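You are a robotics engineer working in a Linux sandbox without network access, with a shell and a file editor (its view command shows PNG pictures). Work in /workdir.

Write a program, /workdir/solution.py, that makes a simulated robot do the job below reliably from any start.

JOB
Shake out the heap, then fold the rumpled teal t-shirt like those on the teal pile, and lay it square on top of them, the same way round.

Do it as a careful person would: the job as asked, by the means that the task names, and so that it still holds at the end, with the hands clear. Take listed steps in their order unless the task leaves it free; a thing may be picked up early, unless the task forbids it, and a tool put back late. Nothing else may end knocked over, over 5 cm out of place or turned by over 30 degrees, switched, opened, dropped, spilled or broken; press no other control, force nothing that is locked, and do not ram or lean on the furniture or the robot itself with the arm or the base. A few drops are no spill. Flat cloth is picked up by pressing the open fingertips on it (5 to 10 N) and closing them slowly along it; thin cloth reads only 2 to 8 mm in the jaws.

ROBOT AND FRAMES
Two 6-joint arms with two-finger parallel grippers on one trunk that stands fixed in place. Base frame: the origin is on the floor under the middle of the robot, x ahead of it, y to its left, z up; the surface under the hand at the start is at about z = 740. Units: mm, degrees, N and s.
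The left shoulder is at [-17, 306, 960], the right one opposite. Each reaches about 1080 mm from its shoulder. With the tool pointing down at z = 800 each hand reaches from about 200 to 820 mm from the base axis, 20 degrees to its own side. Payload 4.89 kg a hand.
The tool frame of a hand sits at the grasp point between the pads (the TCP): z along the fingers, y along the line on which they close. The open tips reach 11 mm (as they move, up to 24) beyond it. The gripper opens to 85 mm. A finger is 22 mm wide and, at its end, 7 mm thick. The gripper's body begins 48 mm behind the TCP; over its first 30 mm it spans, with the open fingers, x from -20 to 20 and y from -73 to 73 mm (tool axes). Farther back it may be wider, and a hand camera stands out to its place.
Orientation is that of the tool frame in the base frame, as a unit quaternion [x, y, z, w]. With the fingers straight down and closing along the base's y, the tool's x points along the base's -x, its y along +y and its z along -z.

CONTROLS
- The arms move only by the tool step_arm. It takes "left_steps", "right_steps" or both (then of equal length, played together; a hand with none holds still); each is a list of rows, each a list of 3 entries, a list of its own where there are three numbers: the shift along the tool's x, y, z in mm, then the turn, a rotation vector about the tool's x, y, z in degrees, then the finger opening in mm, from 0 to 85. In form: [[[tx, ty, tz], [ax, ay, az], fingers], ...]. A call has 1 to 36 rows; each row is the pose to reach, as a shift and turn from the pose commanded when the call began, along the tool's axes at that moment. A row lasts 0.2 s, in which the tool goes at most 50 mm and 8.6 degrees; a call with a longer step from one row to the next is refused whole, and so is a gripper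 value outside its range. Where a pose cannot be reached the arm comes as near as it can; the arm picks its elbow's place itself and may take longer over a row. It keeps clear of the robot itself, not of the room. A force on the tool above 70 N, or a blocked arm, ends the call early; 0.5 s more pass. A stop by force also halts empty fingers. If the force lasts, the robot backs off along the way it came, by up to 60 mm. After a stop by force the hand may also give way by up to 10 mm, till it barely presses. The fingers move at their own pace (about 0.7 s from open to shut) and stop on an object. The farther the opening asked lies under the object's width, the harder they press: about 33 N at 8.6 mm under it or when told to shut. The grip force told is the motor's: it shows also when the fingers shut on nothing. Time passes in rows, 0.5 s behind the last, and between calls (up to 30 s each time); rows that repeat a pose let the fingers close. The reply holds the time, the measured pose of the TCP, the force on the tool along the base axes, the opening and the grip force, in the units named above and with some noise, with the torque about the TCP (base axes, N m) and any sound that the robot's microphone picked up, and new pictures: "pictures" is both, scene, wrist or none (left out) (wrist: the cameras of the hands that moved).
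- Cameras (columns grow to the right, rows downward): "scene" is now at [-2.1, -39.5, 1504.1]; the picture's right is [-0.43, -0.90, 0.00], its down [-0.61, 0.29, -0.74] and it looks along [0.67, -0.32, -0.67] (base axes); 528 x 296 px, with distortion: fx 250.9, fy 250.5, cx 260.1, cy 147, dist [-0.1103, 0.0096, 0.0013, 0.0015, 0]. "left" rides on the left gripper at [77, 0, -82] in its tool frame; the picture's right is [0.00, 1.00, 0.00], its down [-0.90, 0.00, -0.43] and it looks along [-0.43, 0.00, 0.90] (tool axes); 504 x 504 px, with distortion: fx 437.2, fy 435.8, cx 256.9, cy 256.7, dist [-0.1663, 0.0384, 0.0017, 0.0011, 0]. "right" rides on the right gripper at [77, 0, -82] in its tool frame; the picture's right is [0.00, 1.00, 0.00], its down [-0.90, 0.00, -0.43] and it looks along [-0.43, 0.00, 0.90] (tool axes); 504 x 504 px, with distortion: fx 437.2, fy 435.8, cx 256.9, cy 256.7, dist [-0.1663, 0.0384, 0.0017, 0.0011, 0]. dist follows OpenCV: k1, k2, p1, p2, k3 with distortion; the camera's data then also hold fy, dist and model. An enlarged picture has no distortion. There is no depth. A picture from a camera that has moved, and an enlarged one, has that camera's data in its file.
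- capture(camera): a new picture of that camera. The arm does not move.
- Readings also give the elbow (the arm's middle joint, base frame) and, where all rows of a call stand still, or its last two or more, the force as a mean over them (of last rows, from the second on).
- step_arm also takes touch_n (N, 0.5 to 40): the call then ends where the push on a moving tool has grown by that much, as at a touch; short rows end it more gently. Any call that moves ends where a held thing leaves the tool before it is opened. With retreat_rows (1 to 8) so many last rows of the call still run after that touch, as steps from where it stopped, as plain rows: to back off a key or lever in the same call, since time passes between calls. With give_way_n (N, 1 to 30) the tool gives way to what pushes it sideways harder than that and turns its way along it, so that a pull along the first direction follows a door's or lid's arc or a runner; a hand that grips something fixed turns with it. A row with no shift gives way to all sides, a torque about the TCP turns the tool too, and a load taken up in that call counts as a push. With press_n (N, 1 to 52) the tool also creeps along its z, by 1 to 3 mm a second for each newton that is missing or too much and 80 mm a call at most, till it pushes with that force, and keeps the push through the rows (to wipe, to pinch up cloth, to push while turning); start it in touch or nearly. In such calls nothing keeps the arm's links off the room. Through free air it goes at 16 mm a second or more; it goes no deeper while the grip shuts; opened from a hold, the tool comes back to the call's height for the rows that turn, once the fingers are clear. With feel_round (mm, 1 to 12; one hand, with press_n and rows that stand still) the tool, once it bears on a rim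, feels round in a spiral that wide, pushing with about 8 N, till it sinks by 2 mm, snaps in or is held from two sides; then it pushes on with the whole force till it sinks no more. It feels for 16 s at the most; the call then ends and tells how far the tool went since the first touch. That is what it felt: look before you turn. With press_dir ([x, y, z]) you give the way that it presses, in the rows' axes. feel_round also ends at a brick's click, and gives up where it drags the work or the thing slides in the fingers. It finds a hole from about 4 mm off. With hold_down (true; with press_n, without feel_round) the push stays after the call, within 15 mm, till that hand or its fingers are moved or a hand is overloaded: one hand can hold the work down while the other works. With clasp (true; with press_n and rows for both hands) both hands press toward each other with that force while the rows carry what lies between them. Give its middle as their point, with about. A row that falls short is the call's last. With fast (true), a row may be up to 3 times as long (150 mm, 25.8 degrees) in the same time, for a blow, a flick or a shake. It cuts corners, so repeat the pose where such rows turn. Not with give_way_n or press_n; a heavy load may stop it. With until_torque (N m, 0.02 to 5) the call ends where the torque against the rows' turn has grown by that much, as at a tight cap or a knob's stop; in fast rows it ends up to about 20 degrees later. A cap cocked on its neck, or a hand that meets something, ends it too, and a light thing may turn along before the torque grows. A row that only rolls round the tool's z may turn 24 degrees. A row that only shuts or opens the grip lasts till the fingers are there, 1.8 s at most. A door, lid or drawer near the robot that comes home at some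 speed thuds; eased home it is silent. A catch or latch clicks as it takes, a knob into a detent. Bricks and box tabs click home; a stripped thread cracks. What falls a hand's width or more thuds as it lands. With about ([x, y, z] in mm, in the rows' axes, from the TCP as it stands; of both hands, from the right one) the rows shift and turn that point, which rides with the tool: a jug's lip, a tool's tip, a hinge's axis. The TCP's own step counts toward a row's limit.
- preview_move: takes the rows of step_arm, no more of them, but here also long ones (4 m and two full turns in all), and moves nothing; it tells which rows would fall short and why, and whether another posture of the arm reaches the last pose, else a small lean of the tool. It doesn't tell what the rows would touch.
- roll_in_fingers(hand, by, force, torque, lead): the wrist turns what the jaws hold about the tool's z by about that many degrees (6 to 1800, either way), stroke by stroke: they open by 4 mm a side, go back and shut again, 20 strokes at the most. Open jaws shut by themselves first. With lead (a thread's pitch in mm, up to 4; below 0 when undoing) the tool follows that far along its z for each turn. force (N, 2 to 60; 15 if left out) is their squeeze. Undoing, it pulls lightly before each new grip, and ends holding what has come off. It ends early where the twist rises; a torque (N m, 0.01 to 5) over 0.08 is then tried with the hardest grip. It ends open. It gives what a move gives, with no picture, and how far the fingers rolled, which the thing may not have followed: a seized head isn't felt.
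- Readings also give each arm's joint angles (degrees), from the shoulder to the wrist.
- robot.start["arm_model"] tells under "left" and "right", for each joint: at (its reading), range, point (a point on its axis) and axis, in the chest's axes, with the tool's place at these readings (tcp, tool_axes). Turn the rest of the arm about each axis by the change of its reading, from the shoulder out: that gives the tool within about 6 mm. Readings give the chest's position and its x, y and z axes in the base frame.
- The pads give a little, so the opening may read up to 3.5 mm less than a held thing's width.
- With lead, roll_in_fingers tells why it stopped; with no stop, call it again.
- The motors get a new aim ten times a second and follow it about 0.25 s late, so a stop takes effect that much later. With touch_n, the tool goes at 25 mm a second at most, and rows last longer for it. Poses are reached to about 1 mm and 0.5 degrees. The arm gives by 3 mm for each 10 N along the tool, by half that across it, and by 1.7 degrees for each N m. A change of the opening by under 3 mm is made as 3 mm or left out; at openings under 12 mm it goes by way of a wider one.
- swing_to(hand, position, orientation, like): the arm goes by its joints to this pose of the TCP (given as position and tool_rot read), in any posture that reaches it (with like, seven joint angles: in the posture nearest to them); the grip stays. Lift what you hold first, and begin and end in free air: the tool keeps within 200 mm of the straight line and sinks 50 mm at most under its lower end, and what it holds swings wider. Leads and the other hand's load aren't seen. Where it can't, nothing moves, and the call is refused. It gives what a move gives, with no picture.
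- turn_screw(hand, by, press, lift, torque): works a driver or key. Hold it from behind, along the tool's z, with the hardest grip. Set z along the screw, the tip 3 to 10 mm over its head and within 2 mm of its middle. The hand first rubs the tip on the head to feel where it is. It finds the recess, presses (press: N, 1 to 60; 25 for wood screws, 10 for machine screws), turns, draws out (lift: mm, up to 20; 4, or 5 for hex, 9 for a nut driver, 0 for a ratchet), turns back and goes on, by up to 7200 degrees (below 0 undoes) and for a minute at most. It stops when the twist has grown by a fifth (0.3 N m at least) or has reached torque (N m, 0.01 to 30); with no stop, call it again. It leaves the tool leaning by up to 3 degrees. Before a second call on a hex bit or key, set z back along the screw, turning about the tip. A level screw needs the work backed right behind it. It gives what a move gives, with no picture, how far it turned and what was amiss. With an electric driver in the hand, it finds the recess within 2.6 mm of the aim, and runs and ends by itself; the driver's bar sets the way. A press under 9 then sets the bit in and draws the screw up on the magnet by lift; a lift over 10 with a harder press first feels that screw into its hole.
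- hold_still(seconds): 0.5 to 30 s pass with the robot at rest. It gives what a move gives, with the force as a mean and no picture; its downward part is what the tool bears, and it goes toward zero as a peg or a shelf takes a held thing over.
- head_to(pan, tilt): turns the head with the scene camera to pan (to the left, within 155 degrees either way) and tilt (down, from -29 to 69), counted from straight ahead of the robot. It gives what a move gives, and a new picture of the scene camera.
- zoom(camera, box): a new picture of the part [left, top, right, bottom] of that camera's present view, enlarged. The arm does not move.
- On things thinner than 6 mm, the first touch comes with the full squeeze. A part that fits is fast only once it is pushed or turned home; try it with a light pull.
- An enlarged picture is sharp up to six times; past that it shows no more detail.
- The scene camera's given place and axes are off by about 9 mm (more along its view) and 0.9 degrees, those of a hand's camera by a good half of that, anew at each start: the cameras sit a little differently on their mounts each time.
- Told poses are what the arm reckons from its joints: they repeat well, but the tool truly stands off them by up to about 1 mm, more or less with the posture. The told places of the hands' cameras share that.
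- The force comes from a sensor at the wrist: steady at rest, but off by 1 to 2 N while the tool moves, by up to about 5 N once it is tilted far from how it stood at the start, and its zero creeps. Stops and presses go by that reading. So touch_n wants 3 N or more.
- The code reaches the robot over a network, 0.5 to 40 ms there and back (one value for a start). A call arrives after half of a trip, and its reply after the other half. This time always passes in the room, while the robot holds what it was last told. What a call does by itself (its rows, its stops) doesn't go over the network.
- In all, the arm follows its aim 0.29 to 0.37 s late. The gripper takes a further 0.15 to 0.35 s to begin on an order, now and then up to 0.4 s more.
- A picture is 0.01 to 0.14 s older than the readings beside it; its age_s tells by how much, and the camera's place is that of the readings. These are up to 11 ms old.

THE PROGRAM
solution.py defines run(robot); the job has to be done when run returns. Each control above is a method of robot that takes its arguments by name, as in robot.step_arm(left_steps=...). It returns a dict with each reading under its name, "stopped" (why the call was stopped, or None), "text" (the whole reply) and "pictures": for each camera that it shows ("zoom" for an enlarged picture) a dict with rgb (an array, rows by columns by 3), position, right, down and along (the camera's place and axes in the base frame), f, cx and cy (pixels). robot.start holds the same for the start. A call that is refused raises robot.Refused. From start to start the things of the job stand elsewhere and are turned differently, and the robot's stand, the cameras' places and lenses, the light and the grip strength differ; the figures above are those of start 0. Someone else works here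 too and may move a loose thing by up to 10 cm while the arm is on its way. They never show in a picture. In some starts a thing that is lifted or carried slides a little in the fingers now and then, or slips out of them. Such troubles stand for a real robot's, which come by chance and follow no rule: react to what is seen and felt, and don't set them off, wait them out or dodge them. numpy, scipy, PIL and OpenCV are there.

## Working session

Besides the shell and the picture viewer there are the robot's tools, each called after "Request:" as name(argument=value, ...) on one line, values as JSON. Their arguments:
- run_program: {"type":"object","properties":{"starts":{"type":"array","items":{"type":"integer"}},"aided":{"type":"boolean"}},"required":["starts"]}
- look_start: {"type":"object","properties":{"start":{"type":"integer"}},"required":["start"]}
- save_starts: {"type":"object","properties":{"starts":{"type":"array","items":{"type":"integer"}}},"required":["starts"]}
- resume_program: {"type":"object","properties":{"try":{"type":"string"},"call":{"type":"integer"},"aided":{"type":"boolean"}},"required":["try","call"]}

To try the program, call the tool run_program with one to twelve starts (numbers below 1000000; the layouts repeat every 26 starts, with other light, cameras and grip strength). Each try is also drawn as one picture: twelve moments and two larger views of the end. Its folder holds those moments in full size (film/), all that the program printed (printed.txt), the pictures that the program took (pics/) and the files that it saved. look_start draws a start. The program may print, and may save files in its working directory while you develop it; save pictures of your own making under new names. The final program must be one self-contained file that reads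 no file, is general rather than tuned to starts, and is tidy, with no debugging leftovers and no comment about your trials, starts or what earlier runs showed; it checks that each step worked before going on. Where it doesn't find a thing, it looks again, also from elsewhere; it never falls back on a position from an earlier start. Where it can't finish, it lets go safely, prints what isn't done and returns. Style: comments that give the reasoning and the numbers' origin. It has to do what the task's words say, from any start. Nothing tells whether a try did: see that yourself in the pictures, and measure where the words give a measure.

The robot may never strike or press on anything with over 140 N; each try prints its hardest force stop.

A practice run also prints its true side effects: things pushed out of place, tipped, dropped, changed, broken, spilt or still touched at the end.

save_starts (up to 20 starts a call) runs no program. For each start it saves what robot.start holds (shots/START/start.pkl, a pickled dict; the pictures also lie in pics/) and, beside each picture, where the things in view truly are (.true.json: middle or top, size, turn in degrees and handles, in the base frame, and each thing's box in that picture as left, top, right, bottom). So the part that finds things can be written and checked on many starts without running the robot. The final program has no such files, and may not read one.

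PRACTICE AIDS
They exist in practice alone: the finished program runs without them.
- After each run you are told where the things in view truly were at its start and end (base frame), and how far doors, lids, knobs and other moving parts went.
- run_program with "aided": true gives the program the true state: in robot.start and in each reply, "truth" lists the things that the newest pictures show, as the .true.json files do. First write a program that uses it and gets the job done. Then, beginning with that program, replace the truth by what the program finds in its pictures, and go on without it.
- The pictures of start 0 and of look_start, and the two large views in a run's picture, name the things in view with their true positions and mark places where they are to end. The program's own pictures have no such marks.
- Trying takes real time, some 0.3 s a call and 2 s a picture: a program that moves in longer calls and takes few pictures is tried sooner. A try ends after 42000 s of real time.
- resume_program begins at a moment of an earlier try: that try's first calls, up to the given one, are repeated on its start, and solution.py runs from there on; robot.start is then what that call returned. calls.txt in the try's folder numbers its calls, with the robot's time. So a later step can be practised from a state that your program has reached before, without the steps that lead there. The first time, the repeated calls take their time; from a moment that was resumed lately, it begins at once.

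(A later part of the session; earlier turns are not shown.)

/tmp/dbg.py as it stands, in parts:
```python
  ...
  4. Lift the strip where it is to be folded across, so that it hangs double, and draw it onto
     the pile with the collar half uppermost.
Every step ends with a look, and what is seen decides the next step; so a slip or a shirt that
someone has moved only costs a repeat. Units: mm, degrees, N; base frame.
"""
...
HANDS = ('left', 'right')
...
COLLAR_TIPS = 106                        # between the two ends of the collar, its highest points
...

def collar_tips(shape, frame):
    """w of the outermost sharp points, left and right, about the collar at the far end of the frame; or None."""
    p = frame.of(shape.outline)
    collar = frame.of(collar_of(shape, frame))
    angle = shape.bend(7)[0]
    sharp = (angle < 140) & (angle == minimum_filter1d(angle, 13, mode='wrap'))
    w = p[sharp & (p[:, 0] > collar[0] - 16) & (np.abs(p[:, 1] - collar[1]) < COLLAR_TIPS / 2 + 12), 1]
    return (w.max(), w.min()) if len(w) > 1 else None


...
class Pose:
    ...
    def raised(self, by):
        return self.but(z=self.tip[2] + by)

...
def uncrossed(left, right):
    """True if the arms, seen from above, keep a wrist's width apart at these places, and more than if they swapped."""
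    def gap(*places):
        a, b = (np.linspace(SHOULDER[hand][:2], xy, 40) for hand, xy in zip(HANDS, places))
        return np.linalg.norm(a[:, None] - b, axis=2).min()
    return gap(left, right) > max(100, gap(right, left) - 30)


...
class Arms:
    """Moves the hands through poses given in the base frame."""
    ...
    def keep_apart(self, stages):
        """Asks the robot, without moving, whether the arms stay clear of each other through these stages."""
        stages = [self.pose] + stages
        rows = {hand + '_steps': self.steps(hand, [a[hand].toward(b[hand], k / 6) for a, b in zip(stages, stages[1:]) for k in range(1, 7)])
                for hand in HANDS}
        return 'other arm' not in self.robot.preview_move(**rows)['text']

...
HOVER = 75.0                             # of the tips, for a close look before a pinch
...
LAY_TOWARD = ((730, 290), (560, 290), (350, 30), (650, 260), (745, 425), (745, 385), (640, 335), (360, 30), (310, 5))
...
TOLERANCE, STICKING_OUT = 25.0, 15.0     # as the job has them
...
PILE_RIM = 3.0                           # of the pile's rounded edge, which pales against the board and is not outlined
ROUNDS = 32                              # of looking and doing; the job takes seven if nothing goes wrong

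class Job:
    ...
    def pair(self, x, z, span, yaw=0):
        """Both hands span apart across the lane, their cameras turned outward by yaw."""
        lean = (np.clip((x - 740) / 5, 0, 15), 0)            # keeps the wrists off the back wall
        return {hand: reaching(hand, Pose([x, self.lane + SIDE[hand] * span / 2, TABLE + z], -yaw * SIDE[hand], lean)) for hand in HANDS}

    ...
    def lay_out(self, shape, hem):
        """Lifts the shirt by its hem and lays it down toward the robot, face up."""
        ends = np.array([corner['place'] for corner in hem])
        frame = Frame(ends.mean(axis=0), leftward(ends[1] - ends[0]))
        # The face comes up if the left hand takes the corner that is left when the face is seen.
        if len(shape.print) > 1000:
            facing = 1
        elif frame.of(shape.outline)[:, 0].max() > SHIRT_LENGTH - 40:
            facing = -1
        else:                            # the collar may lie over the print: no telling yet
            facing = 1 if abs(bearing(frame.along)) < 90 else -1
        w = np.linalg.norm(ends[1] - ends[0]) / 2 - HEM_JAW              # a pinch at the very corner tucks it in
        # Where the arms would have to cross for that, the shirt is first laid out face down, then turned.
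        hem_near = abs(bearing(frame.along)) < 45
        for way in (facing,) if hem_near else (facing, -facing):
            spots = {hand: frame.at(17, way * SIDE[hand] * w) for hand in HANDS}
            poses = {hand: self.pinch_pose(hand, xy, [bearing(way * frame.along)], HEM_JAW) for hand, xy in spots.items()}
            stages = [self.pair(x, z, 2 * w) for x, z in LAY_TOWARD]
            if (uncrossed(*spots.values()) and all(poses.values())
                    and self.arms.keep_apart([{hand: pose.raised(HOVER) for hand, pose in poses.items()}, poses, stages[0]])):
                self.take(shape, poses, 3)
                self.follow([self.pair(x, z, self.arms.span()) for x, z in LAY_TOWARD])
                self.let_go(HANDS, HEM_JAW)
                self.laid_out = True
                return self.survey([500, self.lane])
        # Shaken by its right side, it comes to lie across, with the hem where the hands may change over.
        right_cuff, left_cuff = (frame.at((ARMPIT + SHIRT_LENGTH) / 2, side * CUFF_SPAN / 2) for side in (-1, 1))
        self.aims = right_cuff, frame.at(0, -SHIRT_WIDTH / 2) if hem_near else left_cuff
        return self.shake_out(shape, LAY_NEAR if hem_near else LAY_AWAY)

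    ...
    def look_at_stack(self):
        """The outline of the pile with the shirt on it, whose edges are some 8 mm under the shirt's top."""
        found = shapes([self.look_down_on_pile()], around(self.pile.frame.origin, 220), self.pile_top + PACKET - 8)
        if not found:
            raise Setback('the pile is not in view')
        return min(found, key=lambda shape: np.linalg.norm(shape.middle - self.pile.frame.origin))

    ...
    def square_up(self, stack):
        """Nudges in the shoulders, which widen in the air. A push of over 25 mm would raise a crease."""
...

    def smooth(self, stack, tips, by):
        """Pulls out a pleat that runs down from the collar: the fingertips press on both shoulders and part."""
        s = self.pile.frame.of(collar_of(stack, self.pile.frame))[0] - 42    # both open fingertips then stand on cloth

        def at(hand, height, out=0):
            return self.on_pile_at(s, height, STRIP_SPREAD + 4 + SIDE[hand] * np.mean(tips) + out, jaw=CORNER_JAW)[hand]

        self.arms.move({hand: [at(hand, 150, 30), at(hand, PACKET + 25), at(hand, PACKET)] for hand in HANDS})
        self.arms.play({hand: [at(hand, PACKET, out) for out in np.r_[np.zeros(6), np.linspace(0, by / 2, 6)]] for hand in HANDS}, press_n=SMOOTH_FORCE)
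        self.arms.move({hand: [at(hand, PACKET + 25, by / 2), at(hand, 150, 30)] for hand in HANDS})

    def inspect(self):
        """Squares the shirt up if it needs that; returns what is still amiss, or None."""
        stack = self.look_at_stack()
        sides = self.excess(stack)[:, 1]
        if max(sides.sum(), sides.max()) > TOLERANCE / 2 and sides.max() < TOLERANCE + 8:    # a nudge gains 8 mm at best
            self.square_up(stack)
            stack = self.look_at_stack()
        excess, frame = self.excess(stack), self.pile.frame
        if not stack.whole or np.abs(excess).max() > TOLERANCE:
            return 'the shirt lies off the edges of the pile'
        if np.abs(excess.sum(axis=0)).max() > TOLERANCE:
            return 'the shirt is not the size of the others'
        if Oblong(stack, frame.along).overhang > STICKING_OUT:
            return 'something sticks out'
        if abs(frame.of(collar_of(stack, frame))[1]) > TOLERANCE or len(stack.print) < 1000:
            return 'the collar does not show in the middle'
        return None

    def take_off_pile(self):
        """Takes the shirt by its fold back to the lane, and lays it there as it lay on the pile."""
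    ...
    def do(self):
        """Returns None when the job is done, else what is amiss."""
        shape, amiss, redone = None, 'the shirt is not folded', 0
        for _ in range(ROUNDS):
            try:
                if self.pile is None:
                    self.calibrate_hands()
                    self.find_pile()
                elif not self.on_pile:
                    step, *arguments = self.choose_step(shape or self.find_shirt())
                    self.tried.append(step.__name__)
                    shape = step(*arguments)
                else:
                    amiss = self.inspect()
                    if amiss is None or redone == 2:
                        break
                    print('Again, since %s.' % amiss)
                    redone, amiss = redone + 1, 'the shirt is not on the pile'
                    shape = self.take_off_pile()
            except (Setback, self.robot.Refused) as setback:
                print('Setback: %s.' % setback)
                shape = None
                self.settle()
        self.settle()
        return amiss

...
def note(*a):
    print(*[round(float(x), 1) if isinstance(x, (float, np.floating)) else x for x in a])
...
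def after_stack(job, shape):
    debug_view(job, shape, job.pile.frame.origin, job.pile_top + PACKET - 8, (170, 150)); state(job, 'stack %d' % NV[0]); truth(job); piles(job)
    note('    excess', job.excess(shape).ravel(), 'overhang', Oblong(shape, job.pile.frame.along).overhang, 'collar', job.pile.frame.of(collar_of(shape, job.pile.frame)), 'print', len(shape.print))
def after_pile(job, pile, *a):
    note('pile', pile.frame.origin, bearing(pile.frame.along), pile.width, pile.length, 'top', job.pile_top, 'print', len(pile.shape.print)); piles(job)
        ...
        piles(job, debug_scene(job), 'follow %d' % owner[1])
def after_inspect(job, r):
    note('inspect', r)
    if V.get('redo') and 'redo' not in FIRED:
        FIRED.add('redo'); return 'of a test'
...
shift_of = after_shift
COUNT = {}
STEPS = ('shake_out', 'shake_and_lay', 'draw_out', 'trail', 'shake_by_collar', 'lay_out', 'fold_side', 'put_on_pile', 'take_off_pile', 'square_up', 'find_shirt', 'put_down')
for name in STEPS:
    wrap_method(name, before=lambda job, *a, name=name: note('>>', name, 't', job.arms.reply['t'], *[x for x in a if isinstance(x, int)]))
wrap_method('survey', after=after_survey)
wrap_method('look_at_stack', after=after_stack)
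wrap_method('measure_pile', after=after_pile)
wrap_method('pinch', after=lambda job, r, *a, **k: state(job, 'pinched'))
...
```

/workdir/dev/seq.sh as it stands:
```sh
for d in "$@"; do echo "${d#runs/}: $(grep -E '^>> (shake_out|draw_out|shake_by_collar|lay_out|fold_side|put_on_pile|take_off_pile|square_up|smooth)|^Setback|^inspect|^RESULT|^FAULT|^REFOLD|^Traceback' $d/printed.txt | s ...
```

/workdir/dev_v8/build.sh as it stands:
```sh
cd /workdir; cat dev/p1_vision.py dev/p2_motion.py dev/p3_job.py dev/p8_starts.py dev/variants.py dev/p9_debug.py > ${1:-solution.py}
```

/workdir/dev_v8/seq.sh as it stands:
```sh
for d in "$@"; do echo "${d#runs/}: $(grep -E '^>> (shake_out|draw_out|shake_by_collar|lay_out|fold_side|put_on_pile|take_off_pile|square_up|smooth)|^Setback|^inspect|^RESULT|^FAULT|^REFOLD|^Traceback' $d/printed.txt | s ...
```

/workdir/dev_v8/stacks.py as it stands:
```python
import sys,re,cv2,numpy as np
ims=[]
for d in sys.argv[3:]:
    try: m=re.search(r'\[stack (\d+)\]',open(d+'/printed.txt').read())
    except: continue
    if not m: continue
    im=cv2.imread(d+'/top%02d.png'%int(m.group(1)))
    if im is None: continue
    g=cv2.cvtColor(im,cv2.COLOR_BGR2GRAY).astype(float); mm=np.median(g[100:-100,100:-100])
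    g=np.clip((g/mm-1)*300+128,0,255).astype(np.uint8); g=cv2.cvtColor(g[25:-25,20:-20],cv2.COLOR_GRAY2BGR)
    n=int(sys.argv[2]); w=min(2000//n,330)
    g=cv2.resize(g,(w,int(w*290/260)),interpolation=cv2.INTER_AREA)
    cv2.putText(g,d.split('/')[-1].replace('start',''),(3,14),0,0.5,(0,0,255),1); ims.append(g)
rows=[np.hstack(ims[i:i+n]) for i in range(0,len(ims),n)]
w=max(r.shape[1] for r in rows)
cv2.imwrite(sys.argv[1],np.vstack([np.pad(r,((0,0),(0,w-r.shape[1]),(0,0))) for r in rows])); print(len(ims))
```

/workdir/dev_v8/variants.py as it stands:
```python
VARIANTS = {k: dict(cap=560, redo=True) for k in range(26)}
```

View /workdir/view/a.png

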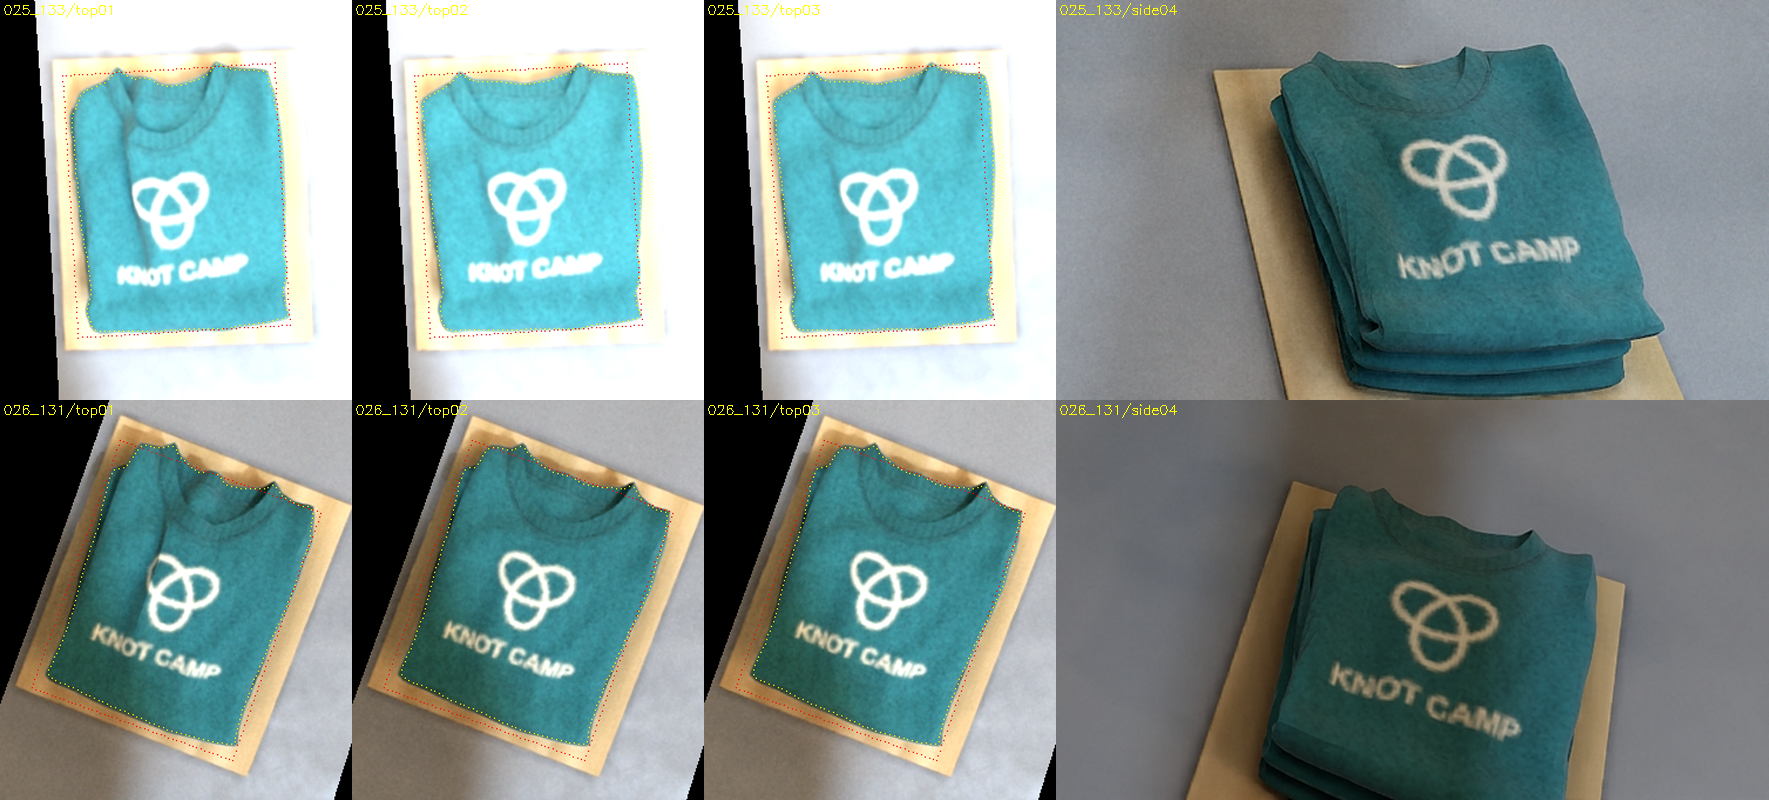

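```bash
cd /workdir; python3 - <<'E'
import re
def sub(path, a, b):
    s = open(path).read(); assert s.count(a) == 1, (path, a, s.count(a)); open(path, 'w').write(s.replace(a, b))
p1, p3, p9 = 'dev/p1_vision.py', 'dev/p3_job.py', 'dev/p9_debug.py'
sub(p1, '''def collar_tips(shape, frame):
    """w of the outermost sharp points, left and right, about the collar at the far end of the frame; or None."""
''', '''def find_pleat(shape, frame):
    """How much width a pleat takes from between the collar's two sharp tips, and w midway between them."""
''')
sub(p1, "    return (w.max(), w.min()) if len(w) > 1 else None\n", "    return (COLLAR_TIPS - np.ptp(w), (w.max() + w.min()) / 2) if len(w) > 1 else (0, collar[1])\n")
sub(p3, '''    def smooth(self, stack, tips, by):
        """Pulls out a pleat that runs down from the collar: the fingertips press on both shoulders and part."""
''', '''    def smooth(self, stack, by, middle):
        """Pulls out a pleat that runs down from the collar: the fingertips press on both shoulders and part."""
''')
sub(p3, "SIDE[hand] * np.mean(tips) + out", "SIDE[hand] * middle + out")
sub(p3, '''    def inspect(self):
        """Squares the shirt up if it needs that; returns what is still amiss, or None."""
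        stack = self.look_at_stack()
        sides = self.excess(stack)[:, 1]
        if max(sides.sum(), sides.max()) > TOLERANCE / 2 and sides.max() < TOLERANCE + 8:    # a nudge gains 8 mm at best
            self.square_up(stack)
            stack = self.look_at_stack()
        excess, frame = self.excess(stack), self.pile.frame
''', '''    def tidy(self):
        """Squares the shirt up and smooths it as far as it needs that; returns the stack as it then lies."""
        stack = self.look_at_stack()
        sides = self.excess(stack)[:, 1]
        if max(sides.sum(), sides.max()) > TOLERANCE / 2 and sides.max() < TOLERANCE + 8:    # a nudge gains 8 mm at best
            self.square_up(stack)
            stack = self.look_at_stack()
        for _ in range(2):
            pleat, middle = find_pleat(stack, self.pile.frame)
            room = TOLERANCE - self.excess(stack)[:, 1].sum()
            if pleat < SLACK or pleat / 2 > room:    # up to half of the pleat comes out as width
                break
            self.smooth(stack, pleat, middle)
            stack = self.look_at_stack()
        return stack

    def inspect(self, stack):
        """What is amiss with the stack, or None."""
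        excess, frame = self.excess(stack), self.pile.frame
''')
sub(p3, '''            return 'the collar does not show in the middle'
''', '''            return 'the collar does not show in the middle'
        if find_pleat(stack, frame)[0] > 2 * SLACK:
            return 'the shirt is not smooth'
''')
sub(p3, "amiss = self.inspect()", "amiss = self.inspect(self.tidy())")
sub(p3, "ROUNDS = 32 ", "SLACK = 10.5                             # a smooth collar, being curved, may lie this much narrower than it is\nROUNDS = 32 ")
sub(p3, '''            stages = [self.pair(x, z, 2 * w) for x, z in LAY_TOWARD]
            if (uncrossed(*spots.values()) and all(poses.values())
                    and self.arms.keep_apart([{hand: pose.raised(HOVER) for hand, pose in poses.items()}, poses, stages[0]])):
''', '''            if uncrossed(*spots.values()) and all(poses.values()) and self.arms.keep_apart(
                    [{hand: pose.raised(HOVER) for hand, pose in poses.items()}, poses, self.pair(*LAY_TOWARD[0], 2 * w)]):
''')
sub(p1, '''     the pile with the collar half uppermost.
''', '''     the pile with the collar half uppermost.
  5. Square it up, smooth it, and measure it against the pile; if it is not neat, begin again.
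''')
sub(p9, "def after_inspect(job, r):", "def after_inspect(job, r, stack):")
sub(p9, "'square_up', 'find_shirt'", "'square_up', 'smooth', 'find_shirt'")
sub(p9, "'print', len(shape.print))\ndef after_pile", "'print', len(shape.print), 'pleat', *find_pleat(shape, job.pile.frame))\ndef after_pile")
sub(p9, "COUNT = {}\n", '''COUNT = {}
def keep_apart_logged(arms, stages, inner=Arms.keep_apart):
    r = inner(arms, stages)
    if not r: note('    NOT APART', *[stages[1][h].v for h in HANDS])
    return r
Arms.keep_apart = keep_apart_logged
''')
E
echo 'VARIANTS = {k: dict(cap=420) for k in range(26)}' > dev/variants.py
grep -n collar_tips dev/*.py
sh dev/build.sh /tmp/dbg.py; for k in 0 7 25; do python3 dev/mock.py /tmp/dbg.py $k 2>&1 | grep -E 'MOCK|RESULT|Trace|Error|pleat' ; done; sh dev/build.sh; cp -r dev dev_v9; python3 -c "print([(k,k%26) for k in range(182,210)])"
```

```text
dev/p9_smooth.py:13:        stack = job.look_at_stack(); tips = collar_tips(stack, f); note('tips', tips)
dev/p9_smooth.py:16:    stack = job.look_at_stack(); note('tips', collar_tips(stack, f))
    excess [-10.5  -9.3 -10.5  -9.6] overhang 0.6 collar [106.1   0.1] print 3054 pleat 0 0.1
RESULT None
    excess [-10.5  -9.3 -10.6  -9.7] overhang 0.6 collar [106.3  -0. ] print 3059 pleat 0 -0.0
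RESULT None
    excess [-10.6  -9.4 -10.6  -9.7] overhang 0.3 collar [106.3   0.2] print 3069 pleat 0 0.2
RESULT None
[(182, 0), (183, 1), (184, 2), (185, 3), (186, 4), (187, 5), (188, 6), (189, 7), (190, 8), (191, 9), (192, 10), (193, 11), (194, 12), (195, 13), (196, 14), (197, 15), (198, 16), (199, 17), (200, 18), (201, 19), (202, 20), (203, 21), (204, 22), (205, 23), (206, 24), (207, 25), (208, 0), (209, 1)]
```

Request:
run_program(starts=[182,183,184,185,186,187,188,189,190,191,192,207], aided=true)

```text
start 182: the program ran to its end; ended at 161 s after 62 calls; force stops 0; side effects: none; picture: runs/027_start182/film.png
truly, at the start (base frame, mm): teal t-shirt middle [752.0, -382.0, 772.0], its own corners (two of the hem, then the upper outer ends) [[673.0, -377.0, 741.0], [746.0, -378.0, 741.0], [789.0, -486.0, 741.0], [707.0, -299.0, 741.0]], the middle of its top edge [833.0, -415.0, 745.0], 20% lying open; folded teal t-shirt middle [401.0, -273.0, 777.0], turned -85.0 degrees; folded teal t-shirt middle [403.0, -279.0, 756.0], turned -88.0 degrees; shirt board middle [400.0, -278.0, 743.0], turned -87.0 degrees
truly, at the end (base frame, mm): teal t-shirt middle [386.0, -274.0, 802.0], its own corners (two of the hem, then the upper outer ends) [[477.0, -215.0, 797.0], [484.0, -284.0, 803.0], [413.0, -240.0, 801.0], [396.0, -284.0, 796.0]], the middle of its top edge [500.0, -272.0, 794.0], 28% lying open; folded teal t-shirt middle [401.0, -273.0, 777.0], turned -85.0 degrees; folded teal t-shirt middle [403.0, -279.0, 756.0], turned -88.0 degrees; shirt board middle [400.0, -278.0, 743.0], turned -87.0 degrees

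start 183: the program ran to its end; ended at 160 s after 61 calls; force stops 0; side effects: none; picture: runs/027_start183/film.png
truly, at the start (base frame, mm): teal t-shirt middle [669.0, -367.0, 772.0], its own corners (two of the hem, then the upper outer ends) [[590.0, -372.0, 741.0], [662.0, -363.0, 741.0], [719.0, -465.0, 741.0], [613.0, -290.0, 741.0]], the middle of its top edge [753.0, -389.0, 745.0], 21% lying open; folded teal t-shirt middle [423.0, -274.0, 777.0], turned -110.0 degrees; folded teal t-shirt middle [418.0, -279.0, 756.0], turned -113.0 degrees; shirt board middle [420.0, -278.0, 743.0], turned -111.0 degrees
truly, at the end (base frame, mm): teal t-shirt middle [410.0, -273.0, 801.0], its own corners (two of the hem, then the upper outer ends) [[521.0, -277.0, 792.0], [475.0, -357.0, 797.0], [457.0, -266.0, 802.0], [426.0, -313.0, 802.0]], the middle of its top edge [518.0, -299.0, 789.0], 28% lying open; folded teal t-shirt middle [423.0, -274.0, 777.0], turned -110.0 degrees; folded teal t-shirt middle [418.0, -279.0, 756.0], turned -113.0 degrees; shirt board middle [420.0, -278.0, 743.0], turned -111.0 degrees

start 184: the program ran to its end; ended at 171 s after 63 calls; force stops 0; side effects: none; picture: runs/027_start184/film.png
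truly, at the start (base frame, mm): teal t-shirt middle [672.0, -384.0, 772.0], its own corners (two of the hem, then the upper outer ends) [[593.0, -375.0, 741.0], [666.0, -380.0, 741.0], [703.0, -490.0, 741.0], [631.0, -299.0, 741.0]], the middle of its top edge [750.0, -422.0, 745.0], 21% lying open; folded teal t-shirt middle [413.0, -309.0, 777.0], turned -83.0 degrees; folded teal t-shirt middle [415.0, -313.0, 756.0], turned -86.0 degrees; shirt board middle [412.0, -314.0, 743.0], turned -85.0 degrees
truly, at the end (base frame, mm): teal t-shirt middle [403.0, -313.0, 806.0], its own corners (two of the hem, then the upper outer ends) [[500.0, -266.0, 789.0], [464.0, -361.0, 799.0], [448.0, -277.0, 815.0], [429.0, -325.0, 817.0]], the middle of its top edge [521.0, -294.0, 789.0], 27% lying open; folded teal t-shirt middle [413.0, -309.0, 777.0], turned -83.0 degrees; folded teal t-shirt middle [415.0, -313.0, 756.0], turned -86.0 degrees; shirt board middle [412.0, -314.0, 743.0], turned -85.0 degrees

start 185: the program ran to its end; ended at 407 s after 143 calls; force stops 0; side effects: none; picture: runs/027_start185/film.png
truly, at the start (base frame, mm): teal t-shirt middle [696.0, -459.0, 772.0], its own corners (two of the hem, then the upper outer ends) [[621.0, -433.0, 741.0], [691.0, -453.0, 741.0], [705.0, -569.0, 741.0], [674.0, -367.0, 741.0]], the middle of its top edge [765.0, -511.0, 745.0], 21% lying open; folded teal t-shirt middle [427.0, -343.0, 777.0], turned -87.0 degrees; folded teal t-shirt middle [428.0, -350.0, 756.0], turned -90.0 degrees; shirt board middle [426.0, -348.0, 743.0], turned -88.0 degrees
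truly, at the end (base frame, mm): teal t-shirt middle [417.0, -352.0, 802.0], its own corners (two of the hem, then the upper outer ends) [[521.0, -279.0, 796.0], [516.0, -413.0, 802.0], [476.0, -365.0, 811.0], [453.0, -390.0, 800.0]], the middle of its top edge [520.0, -336.0, 798.0], 27% lying open; folded teal t-shirt middle [427.0, -343.0, 777.0], turned -87.0 degrees; folded teal t-shirt middle [428.0, -350.0, 756.0], turned -90.0 degrees; shirt board middle [426.0, -348.0, 743.0], turned -88.0 degrees

start 186: the program ran to its end; ended at 173 s after 66 calls; force stops 0; side effects: none; picture: runs/027_start186/film.png
truly, at the start (base frame, mm): teal t-shirt middle [746.0, -452.0, 772.0], its own corners (two of the hem, then the upper outer ends) [[672.0, -424.0, 741.0], [742.0, -446.0, 741.0], [752.0, -562.0, 741.0], [727.0, -359.0, 741.0]], the middle of its top edge [814.0, -507.0, 745.0], 21% lying open; folded teal t-shirt middle [397.0, -330.0, 777.0], turned -90.0 degrees; folded teal t-shirt middle [396.0, -340.0, 756.0], turned -93.0 degrees; shirt board middle [396.0, -335.0, 743.0], turned -92.0 degrees
truly, at the end (base frame, mm): teal t-shirt middle [384.0, -332.0, 805.0], its own corners (two of the hem, then the upper outer ends) [[480.0, -300.0, 789.0], [455.0, -354.0, 791.0], [420.0, -333.0, 811.0], [416.0, -369.0, 795.0]], the middle of its top edge [509.0, -326.0, 789.0], 27% lying open; folded teal t-shirt middle [397.0, -330.0, 777.0], turned -90.0 degrees; folded teal t-shirt middle [396.0, -340.0, 756.0], turned -93.0 degrees; shirt board middle [396.0, -335.0, 743.0], turned -92.0 degrees

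start 187: the program ran to its end; ended at 155 s after 62 calls; force stops 0; side effects: none; picture: runs/027_start187/film.png
truly, at the start (base frame, mm): teal t-shirt middle [709.0, -354.0, 772.0], its own corners (two of the hem, then the upper outer ends) [[635.0, -382.0, 741.0], [702.0, -353.0, 741.0], [785.0, -434.0, 741.0], [634.0, -297.0, 741.0]], the middle of its top edge [796.0, -351.0, 745.0], 20% lying open; folded teal t-shirt middle [417.0, -354.0, 777.0], turned -100.0 degrees; folded teal t-shirt middle [414.0, -366.0, 756.0], turned -103.0 degrees; shirt board middle [415.0, -358.0, 743.0], turned -101.0 degrees
truly, at the end (base frame, mm): teal t-shirt middle [404.0, -350.0, 801.0], its own corners (two of the hem, then the upper outer ends) [[507.0, -324.0, 794.0], [493.0, -414.0, 797.0], [447.0, -319.0, 804.0], [431.0, -384.0, 792.0]], the middle of its top edge [513.0, -363.0, 791.0], 27% lying open; folded teal t-shirt middle [417.0, -354.0, 777.0], turned -100.0 degrees; folded teal t-shirt middle [414.0, -366.0, 756.0], turned -103.0 degrees; shirt board middle [415.0, -358.0, 743.0], turned -101.0 degrees

start 188: the program ran to its end; ended at 168 s after 62 calls; force stops 0; side effects: none; picture: runs/027_start188/film.png
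truly, at the start (base frame, mm): teal t-shirt middle [724.0, -357.0, 772.0], its own corners (two of the hem, then the upper outer ends) [[645.0, -345.0, 741.0], [718.0, -352.0, 741.0], [752.0, -463.0, 741.0], [686.0, -270.0, 741.0]], the middle of its top edge [801.0, -396.0, 745.0], 21% lying open; folded teal t-shirt middle [417.0, -271.0, 777.0], turned -68.0 degrees; folded teal t-shirt middle [420.0, -278.0, 756.0], turned -71.0 degrees; shirt board middle [418.0, -276.0, 743.0], turned -70.0 degrees
truly, at the end (base frame, mm): teal t-shirt middle [407.0, -280.0, 801.0], its own corners (two of the hem, then the upper outer ends) [[488.0, -240.0, 802.0], [503.0, -284.0, 797.0], [438.0, -236.0, 814.0], [447.0, -265.0, 798.0]], the middle of its top edge [510.0, -245.0, 789.0], 29% lying open; folded teal t-shirt middle [417.0, -271.0, 777.0], turned -68.0 degrees; folded teal t-shirt middle [420.0, -278.0, 756.0], turned -71.0 degrees; shirt board middle [418.0, -276.0, 743.0], turned -70.0 degrees

start 189: the program ran to its end; ended at 163 s after 62 calls; force stops 0; side effects: none; picture: runs/027_start189/film.png
truly, at the start (base frame, mm): teal t-shirt middle [651.0, -469.0, 772.0], its own corners (two of the hem, then the upper outer ends) [[572.0, -476.0, 741.0], [644.0, -465.0, 741.0], [703.0, -566.0, 741.0], [593.0, -394.0, 741.0]], the middle of its top edge [735.0, -489.0, 745.0], 21% lying open; folded teal t-shirt middle [372.0, -327.0, 777.0], turned -96.0 degrees; folded teal t-shirt middle [369.0, -341.0, 756.0], turned -99.0 degrees; shirt board middle [370.0, -332.0, 743.0], turned -97.0 degrees
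truly, at the end (base frame, mm): teal t-shirt middle [357.0, -329.0, 800.0], its own corners (two of the hem, then the upper outer ends) [[459.0, -307.0, 802.0], [449.0, -375.0, 798.0], [394.0, -302.0, 811.0], [369.0, -355.0, 800.0]], the middle of its top edge [468.0, -339.0, 793.0], 28% lying open; folded teal t-shirt middle [372.0, -327.0, 777.0], turned -96.0 degrees; folded teal t-shirt middle [369.0, -341.0, 756.0], turned -99.0 degrees; shirt board middle [370.0, -332.0, 743.0], turned -97.0 degrees

start 190: the program ran to its end; ended at 168 s after 64 calls; force stops 0; side effects: none; picture: runs/027_start190/film.png
truly, at the start (base frame, mm): teal t-shirt middle [732.0, -417.0, 772.0], its own corners (two of the hem, then the upper outer ends) [[653.0, -407.0, 741.0], [726.0, -413.0, 741.0], [762.0, -523.0, 741.0], [692.0, -332.0, 741.0]], the middle of its top edge [810.0, -455.0, 745.0], 21% lying open; folded teal t-shirt middle [403.0, -367.0, 777.0], turned -104.0 degrees; folded teal t-shirt middle [399.0, -377.0, 756.0], turned -107.0 degrees; shirt board middle [401.0, -372.0, 743.0], turned -105.0 degrees
truly, at the end (base frame, mm): teal t-shirt middle [392.0, -369.0, 800.0], its own corners (two of the hem, then the upper outer ends) [[494.0, -353.0, 795.0], [470.0, -443.0, 798.0], [437.0, -352.0, 801.0], [415.0, -383.0, 798.0]], the middle of its top edge [500.0, -402.0, 790.0], 28% lying open; folded teal t-shirt middle [403.0, -367.0, 777.0], turned -104.0 degrees; folded teal t-shirt middle [399.0, -377.0, 756.0], turned -107.0 degrees; shirt board middle [401.0, -372.0, 743.0], turned -105.0 degrees

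start 191: the program ran to its end; ended at 157 s after 61 calls; force stops 0; side effects: none; picture: runs/027_start191/film.png
truly, at the start (base frame, mm): teal t-shirt middle [751.0, -403.0, 772.0], its own corners (two of the hem, then the upper outer ends) [[674.0, -386.0, 741.0], [746.0, -398.0, 741.0], [772.0, -511.0, 741.0], [719.0, -314.0, 741.0]], the middle of its top edge [826.0, -448.0, 745.0], 21% lying open; folded teal t-shirt middle [412.0, -303.0, 777.0], turned -98.0 degrees; folded teal t-shirt middle [410.0, -317.0, 756.0], turned -100.0 degrees; shirt board middle [411.0, -308.0, 743.0], turned -99.0 degrees
truly, at the end (base frame, mm): teal t-shirt middle [395.0, -303.0, 801.0], its own corners (two of the hem, then the upper outer ends) [[491.0, -284.0, 798.0], [479.0, -357.0, 798.0], [449.0, -274.0, 808.0], [434.0, -316.0, 802.0]], the middle of its top edge [507.0, -315.0, 789.0], 29% lying open; folded teal t-shirt middle [412.0, -303.0, 777.0], turned -98.0 degrees; folded teal t-shirt middle [410.0, -317.0, 756.0], turned -100.0 degrees; shirt board middle [411.0, -308.0, 743.0], turned -99.0 degrees

start 192: the program ran to its end; ended at 173 s after 65 calls; force stops 0; side effects: none; picture: runs/027_start192/film.png
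truly, at the start (base frame, mm): teal t-shirt middle [761.0, -390.0, 772.0], its own corners (two of the hem, then the upper outer ends) [[682.0, -396.0, 741.0], [754.0, -386.0, 741.0], [813.0, -487.0, 741.0], [704.0, -314.0, 741.0]], the middle of its top edge [845.0, -410.0, 745.0], 21% lying open; folded teal t-shirt middle [431.0, -284.0, 777.0], turned -84.0 degrees; folded teal t-shirt middle [433.0, -289.0, 756.0], turned -87.0 degrees
truly, at the end (base frame, mm): teal t-shirt middle [419.0, -284.0, 802.0], its own corners (two of the hem, then the upper outer ends) [[510.0, -258.0, 807.0], [520.0, -315.0, 798.0], [464.0, -240.0, 812.0], [424.0, -289.0, 795.0]], the middle of its top edge [532.0, -269.0, 794.0], 27% lying open; folded teal t-shirt middle [431.0, -284.0, 777.0], turned -84.0 degrees; folded teal t-shirt middle [433.0, -289.0, 756.0], turned -87.0 degrees; shirt board middle [431.0, -289.0, 743.0], turned -86.0 degrees

start 207: the program ran to its end; ended at 176 s after 64 calls; force stops 0; side effects: none; picture: runs/027_start207/film.png
truly, at the start (base frame, mm): teal t-shirt middle [670.0, -466.0, 772.0], its own corners (two of the hem, then the upper outer ends) [[591.0, -455.0, 741.0], [664.0, -461.0, 741.0], [700.0, -572.0, 741.0], [630.0, -380.0, 741.0]], the middle of its top edge [748.0, -503.0, 745.0], 20% lying open; folded teal t-shirt middle [393.0, -358.0, 777.0], turned -73.0 degrees; folded teal t-shirt middle [395.0, -361.0, 756.0], turned -76.0 degrees; shirt board middle [393.0, -363.0, 743.0], turned -75.0 degrees
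truly, at the end (base frame, mm): teal t-shirt middle [378.0, -356.0, 802.0], its own corners (two of the hem, then the upper outer ends) [[447.0, -251.0, 791.0], [489.0, -369.0, 798.0], [398.0, -309.0, 801.0], [415.0, -346.0, 794.0]], the middle of its top edge [483.0, -333.0, 791.0], 28% lying open; folded teal t-shirt middle [393.0, -358.0, 777.0], turned -73.0 degrees; folded teal t-shirt middle [395.0, -361.0, 756.0], turned -76.0 degrees; shirt board middle [393.0, -363.0, 743.0], turned -75.0 degrees
```

```bash
cd /workdir; sh dev/seq.sh runs/027_*; python3 dev/judge.py runs/027_*; python3 dev/widen.py runs/027_*; grep -h -E 'NOT APART|Setback|Again' runs/027_*/printed.txt | cut -c1-200; python3 dev/stacks.py view/a.png 6 runs/027_*
```

```text
027_start182: S L F F P ok RESULT None 
027_start183: S L F F P ok RESULT None 
027_start184: S L F F P ok RESULT None 
027_start185: S L F F P sq inspect the collar does not show in the middle OFF S S L S L F F P ok RESULT None 
027_start186: S L F F P smooth ok RESULT None 
027_start187: S L F F P ok RESULT None 
027_start188: S L F F P ok RESULT None 
027_start189: S L F F P ok RESULT None 
027_start190: S L F F P sq ok RESULT None 
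027_start191: S L F F P ok RESULT None 
027_start192: S L F F P smooth ok RESULT None 
027_start207: S L F F P sq ok RESULT None 
182 FL [ 75. 103.] FR [ 93. -95.] NL [-108.   82.] NR [-108.  -90.] w 198/172 neck [99. -8.] top 824 | strip [188. 180. 178. 181. 184. 180.] neck -3 collar 0 print 2 | stack [177. 180. 185. 196. 193.] [198. 227.] 0.87
183 FL [96. 86.] FR [ 89. -94.] NL [-96.  84.] NR [-108.  -93.] w 181/178 neck [98.  9.] top 825 | strip [196. 188. 183. 178. 179. 180.] neck 11 collar 9 print 12 | stack [175. 178. 186. 190. 189.] [191. 230.] 0.89
184 FL [86. 92.] FR [ 93. -91.] NL [-103.   88.] NR [-101.  -91.] w 183/180 neck [109.   2.] top 840 | strip [185. 183. 179. 175. 178. 175.] neck 2 collar 2 print 9 | stack [176. 175. 182. 184. 186.] [186. 228.] 0.91
185 FL [99. 81.] FR [  84. -100.] NL [-106.   87.] NR [-106.  -92.] w 180/178 neck [93.  2.] top 829 | strip [195. 192. 187. 175. 180. 182.] neck 6 collar 10 print 22 | stack [180. 183. 189. 195. 193.] [195. 226.] 0.88
186 FL [84. 96.] FR [ 99. -81.] NL [-111.   83.] NR [-101.  -87.] w 177/170 neck [112.   4.] top 837 | strip [175. 176. 174. 168. 174. 177.] neck -8 collar -4 print 2 | stack [168. 172. 181. 185. 184.] [186. 231.] 0.89
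187 FL [86. 98.] FR [ 96. -76.] NL [-103.   95.] NR [-98. -90.] w 174/185 neck [96.  8.] top 825 | strip [198. 192. 186. 178. 179. 180.] neck -2 collar -1 print 5 | stack [180. 178. 184. 189. 189.] [191. 228.] 0.88
188 FL [95. 85.] FR [  85. -105.] NL [-100.   94.] NR [-117.  -87.] w 190/181 neck [ 96. -11.] top 823 | strip [194. 188. 186. 186. 190. 191.] neck -1 collar 1 print 6 | stack [190. 194. 197. 198. 196.] [198. 233.] 0.92
189 FL [91. 86.] FR [  82. -105.] NL [-106.   89.] NR [-113.  -89.] w 191/179 neck [97. -2.] top 823 | strip [190. 189. 187. 184. 185. 185.] neck 4 collar 7 print 7 | stack [179. 182. 188. 195. 196.] [197. 228.] 0.90
190 FL [ 79. 100.] FR [  90. -103.] NL [-107.   78.] NR [-109.  -88.] w 203/166 neck [103. -10.] top 823 | strip [187. 187. 182. 179. 186. 185.] neck 4 collar 4 print 2 | stack [172. 179. 192. 200. 203.] [203. 223.] 0.88
191 FL [88. 92.] FR [ 91. -95.] NL [-111.   92.] NR [-110.  -95.] w 187/188 neck [96.  1.] top 821 | strip [206. 200. 192. 189. 192. 189.] neck -4 collar -3 print 5 | stack [184. 189. 195. 197. 195.] [198. 231.] 0.91
192 FL [99. 81.] FR [ 92. -92.] NL [-105.   89.] NR [-107.  -82.] w 173/172 neck [102.   4.] top 822 | strip [188. 185. 183. 178. 179. 175.] neck -4 collar 1 print 9 | stack [176. 177. 180. 182. 182.] [185. 227.] 0.90
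207 FL [ 67. 117.] FR [ 90. -90.] NL [-110.   81.] NR [-105.  -85.] w 208/166 neck [93. -2.] top 825 | strip [200. 189. 176. 170. 168. 167.] neck -6 collar -5 print 0 | stack [169. 178. 187. 197. 194.] [200. 227.] 0.85
027 182 yaw   5 strip [188. 178. 184. 180.] sh L/R from collar  91  93 -> 108  90 collar   0-> -6 edges L 102 R  96 far 198 near 178 o8.1 g13 o7.1 g20
027 183 yaw -20 strip [196. 183. 179. 180.] sh L/R from collar  81  99 ->  84 107 collar   9->  8 edges L  92 R  99 far 191 near 177 o6.0 g26 o7.1 g25
027 184 yaw   7 strip [185. 179. 178. 175.] sh L/R from collar  86  94 ->  89  97 collar   2->  3 edges L  93 R  94 far 186 near 178 o3.6 g33 o6.0 g15
027 185 yaw   3 strip [181. 182. 181. 185.] sh L/R from collar  88  97 -> 142  66 collar   5->-31 edges L 110 R  97 far 208 near 182 o5.3 g43 o3.6 g43
027 185 yaw   3 strip [195. 187. 180. 182.] sh L/R from collar  78 108 ->  89 108 collar  10->  3 edges L  92 R 105 far 197 near 181 o5.3 g43 o5.6 g31
027 186 yaw   0 strip [175. 174. 174. 177.] sh L/R from collar  90  92 ->  93  90 collar  -4-> -1 edges L  92 R  91 far 183 near 169 o4.0 g38 o5.2 g38
027 187 yaw -10 strip [198. 186. 179. 180.] sh L/R from collar  90  92 ->  92  99 collar  -1->  8 edges L 100 R  91 far 191 near 183 o7.3 g18 o7.3 g18
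027 188 yaw  22 strip [194. 186. 190. 191.] sh L/R from collar  93  99 -> 101  99 collar   1->-12 edges L  89 R 111 far 200 near 195 o6.4 g11 o8.0 g15
027 189 yaw  -6 strip [190. 187. 185. 185.] sh L/R from collar  86 100 ->  94 103 collar   7-> -3 edges L  90 R 106 far 197 near 183 o8.4 g19 o6.8 g14
027 190 yaw -14 strip [187. 182. 186. 185.] sh L/R from collar  89  98 -> 108  98 collar   4->-12 edges L  95 R 110 far 206 near 176 o7.7 g17 o6.7 g11
027 191 yaw  -8 strip [206. 192. 192. 189.] sh L/R from collar  98  96 ->  96 102 collar  -3->  0 edges L  96 R 102 far 198 near 188 o7.2 g21 o7.2 g25
027 192 yaw   6 strip [188. 183. 179. 175.] sh L/R from collar  88  92 ->  83 100 collar   1->  6 edges L  89 R  94 far 183 near 178 o6.8 g19 o7.2 g12
027 207 yaw  17 strip [200. 176. 168. 167.] sh L/R from collar  88  83 -> 113  88 collar  -5-> -2 edges L 111 R  90 far 201 near 174 o8.3 g19 o6.4 g16
Again, since the collar does not show in the middle.
12
```

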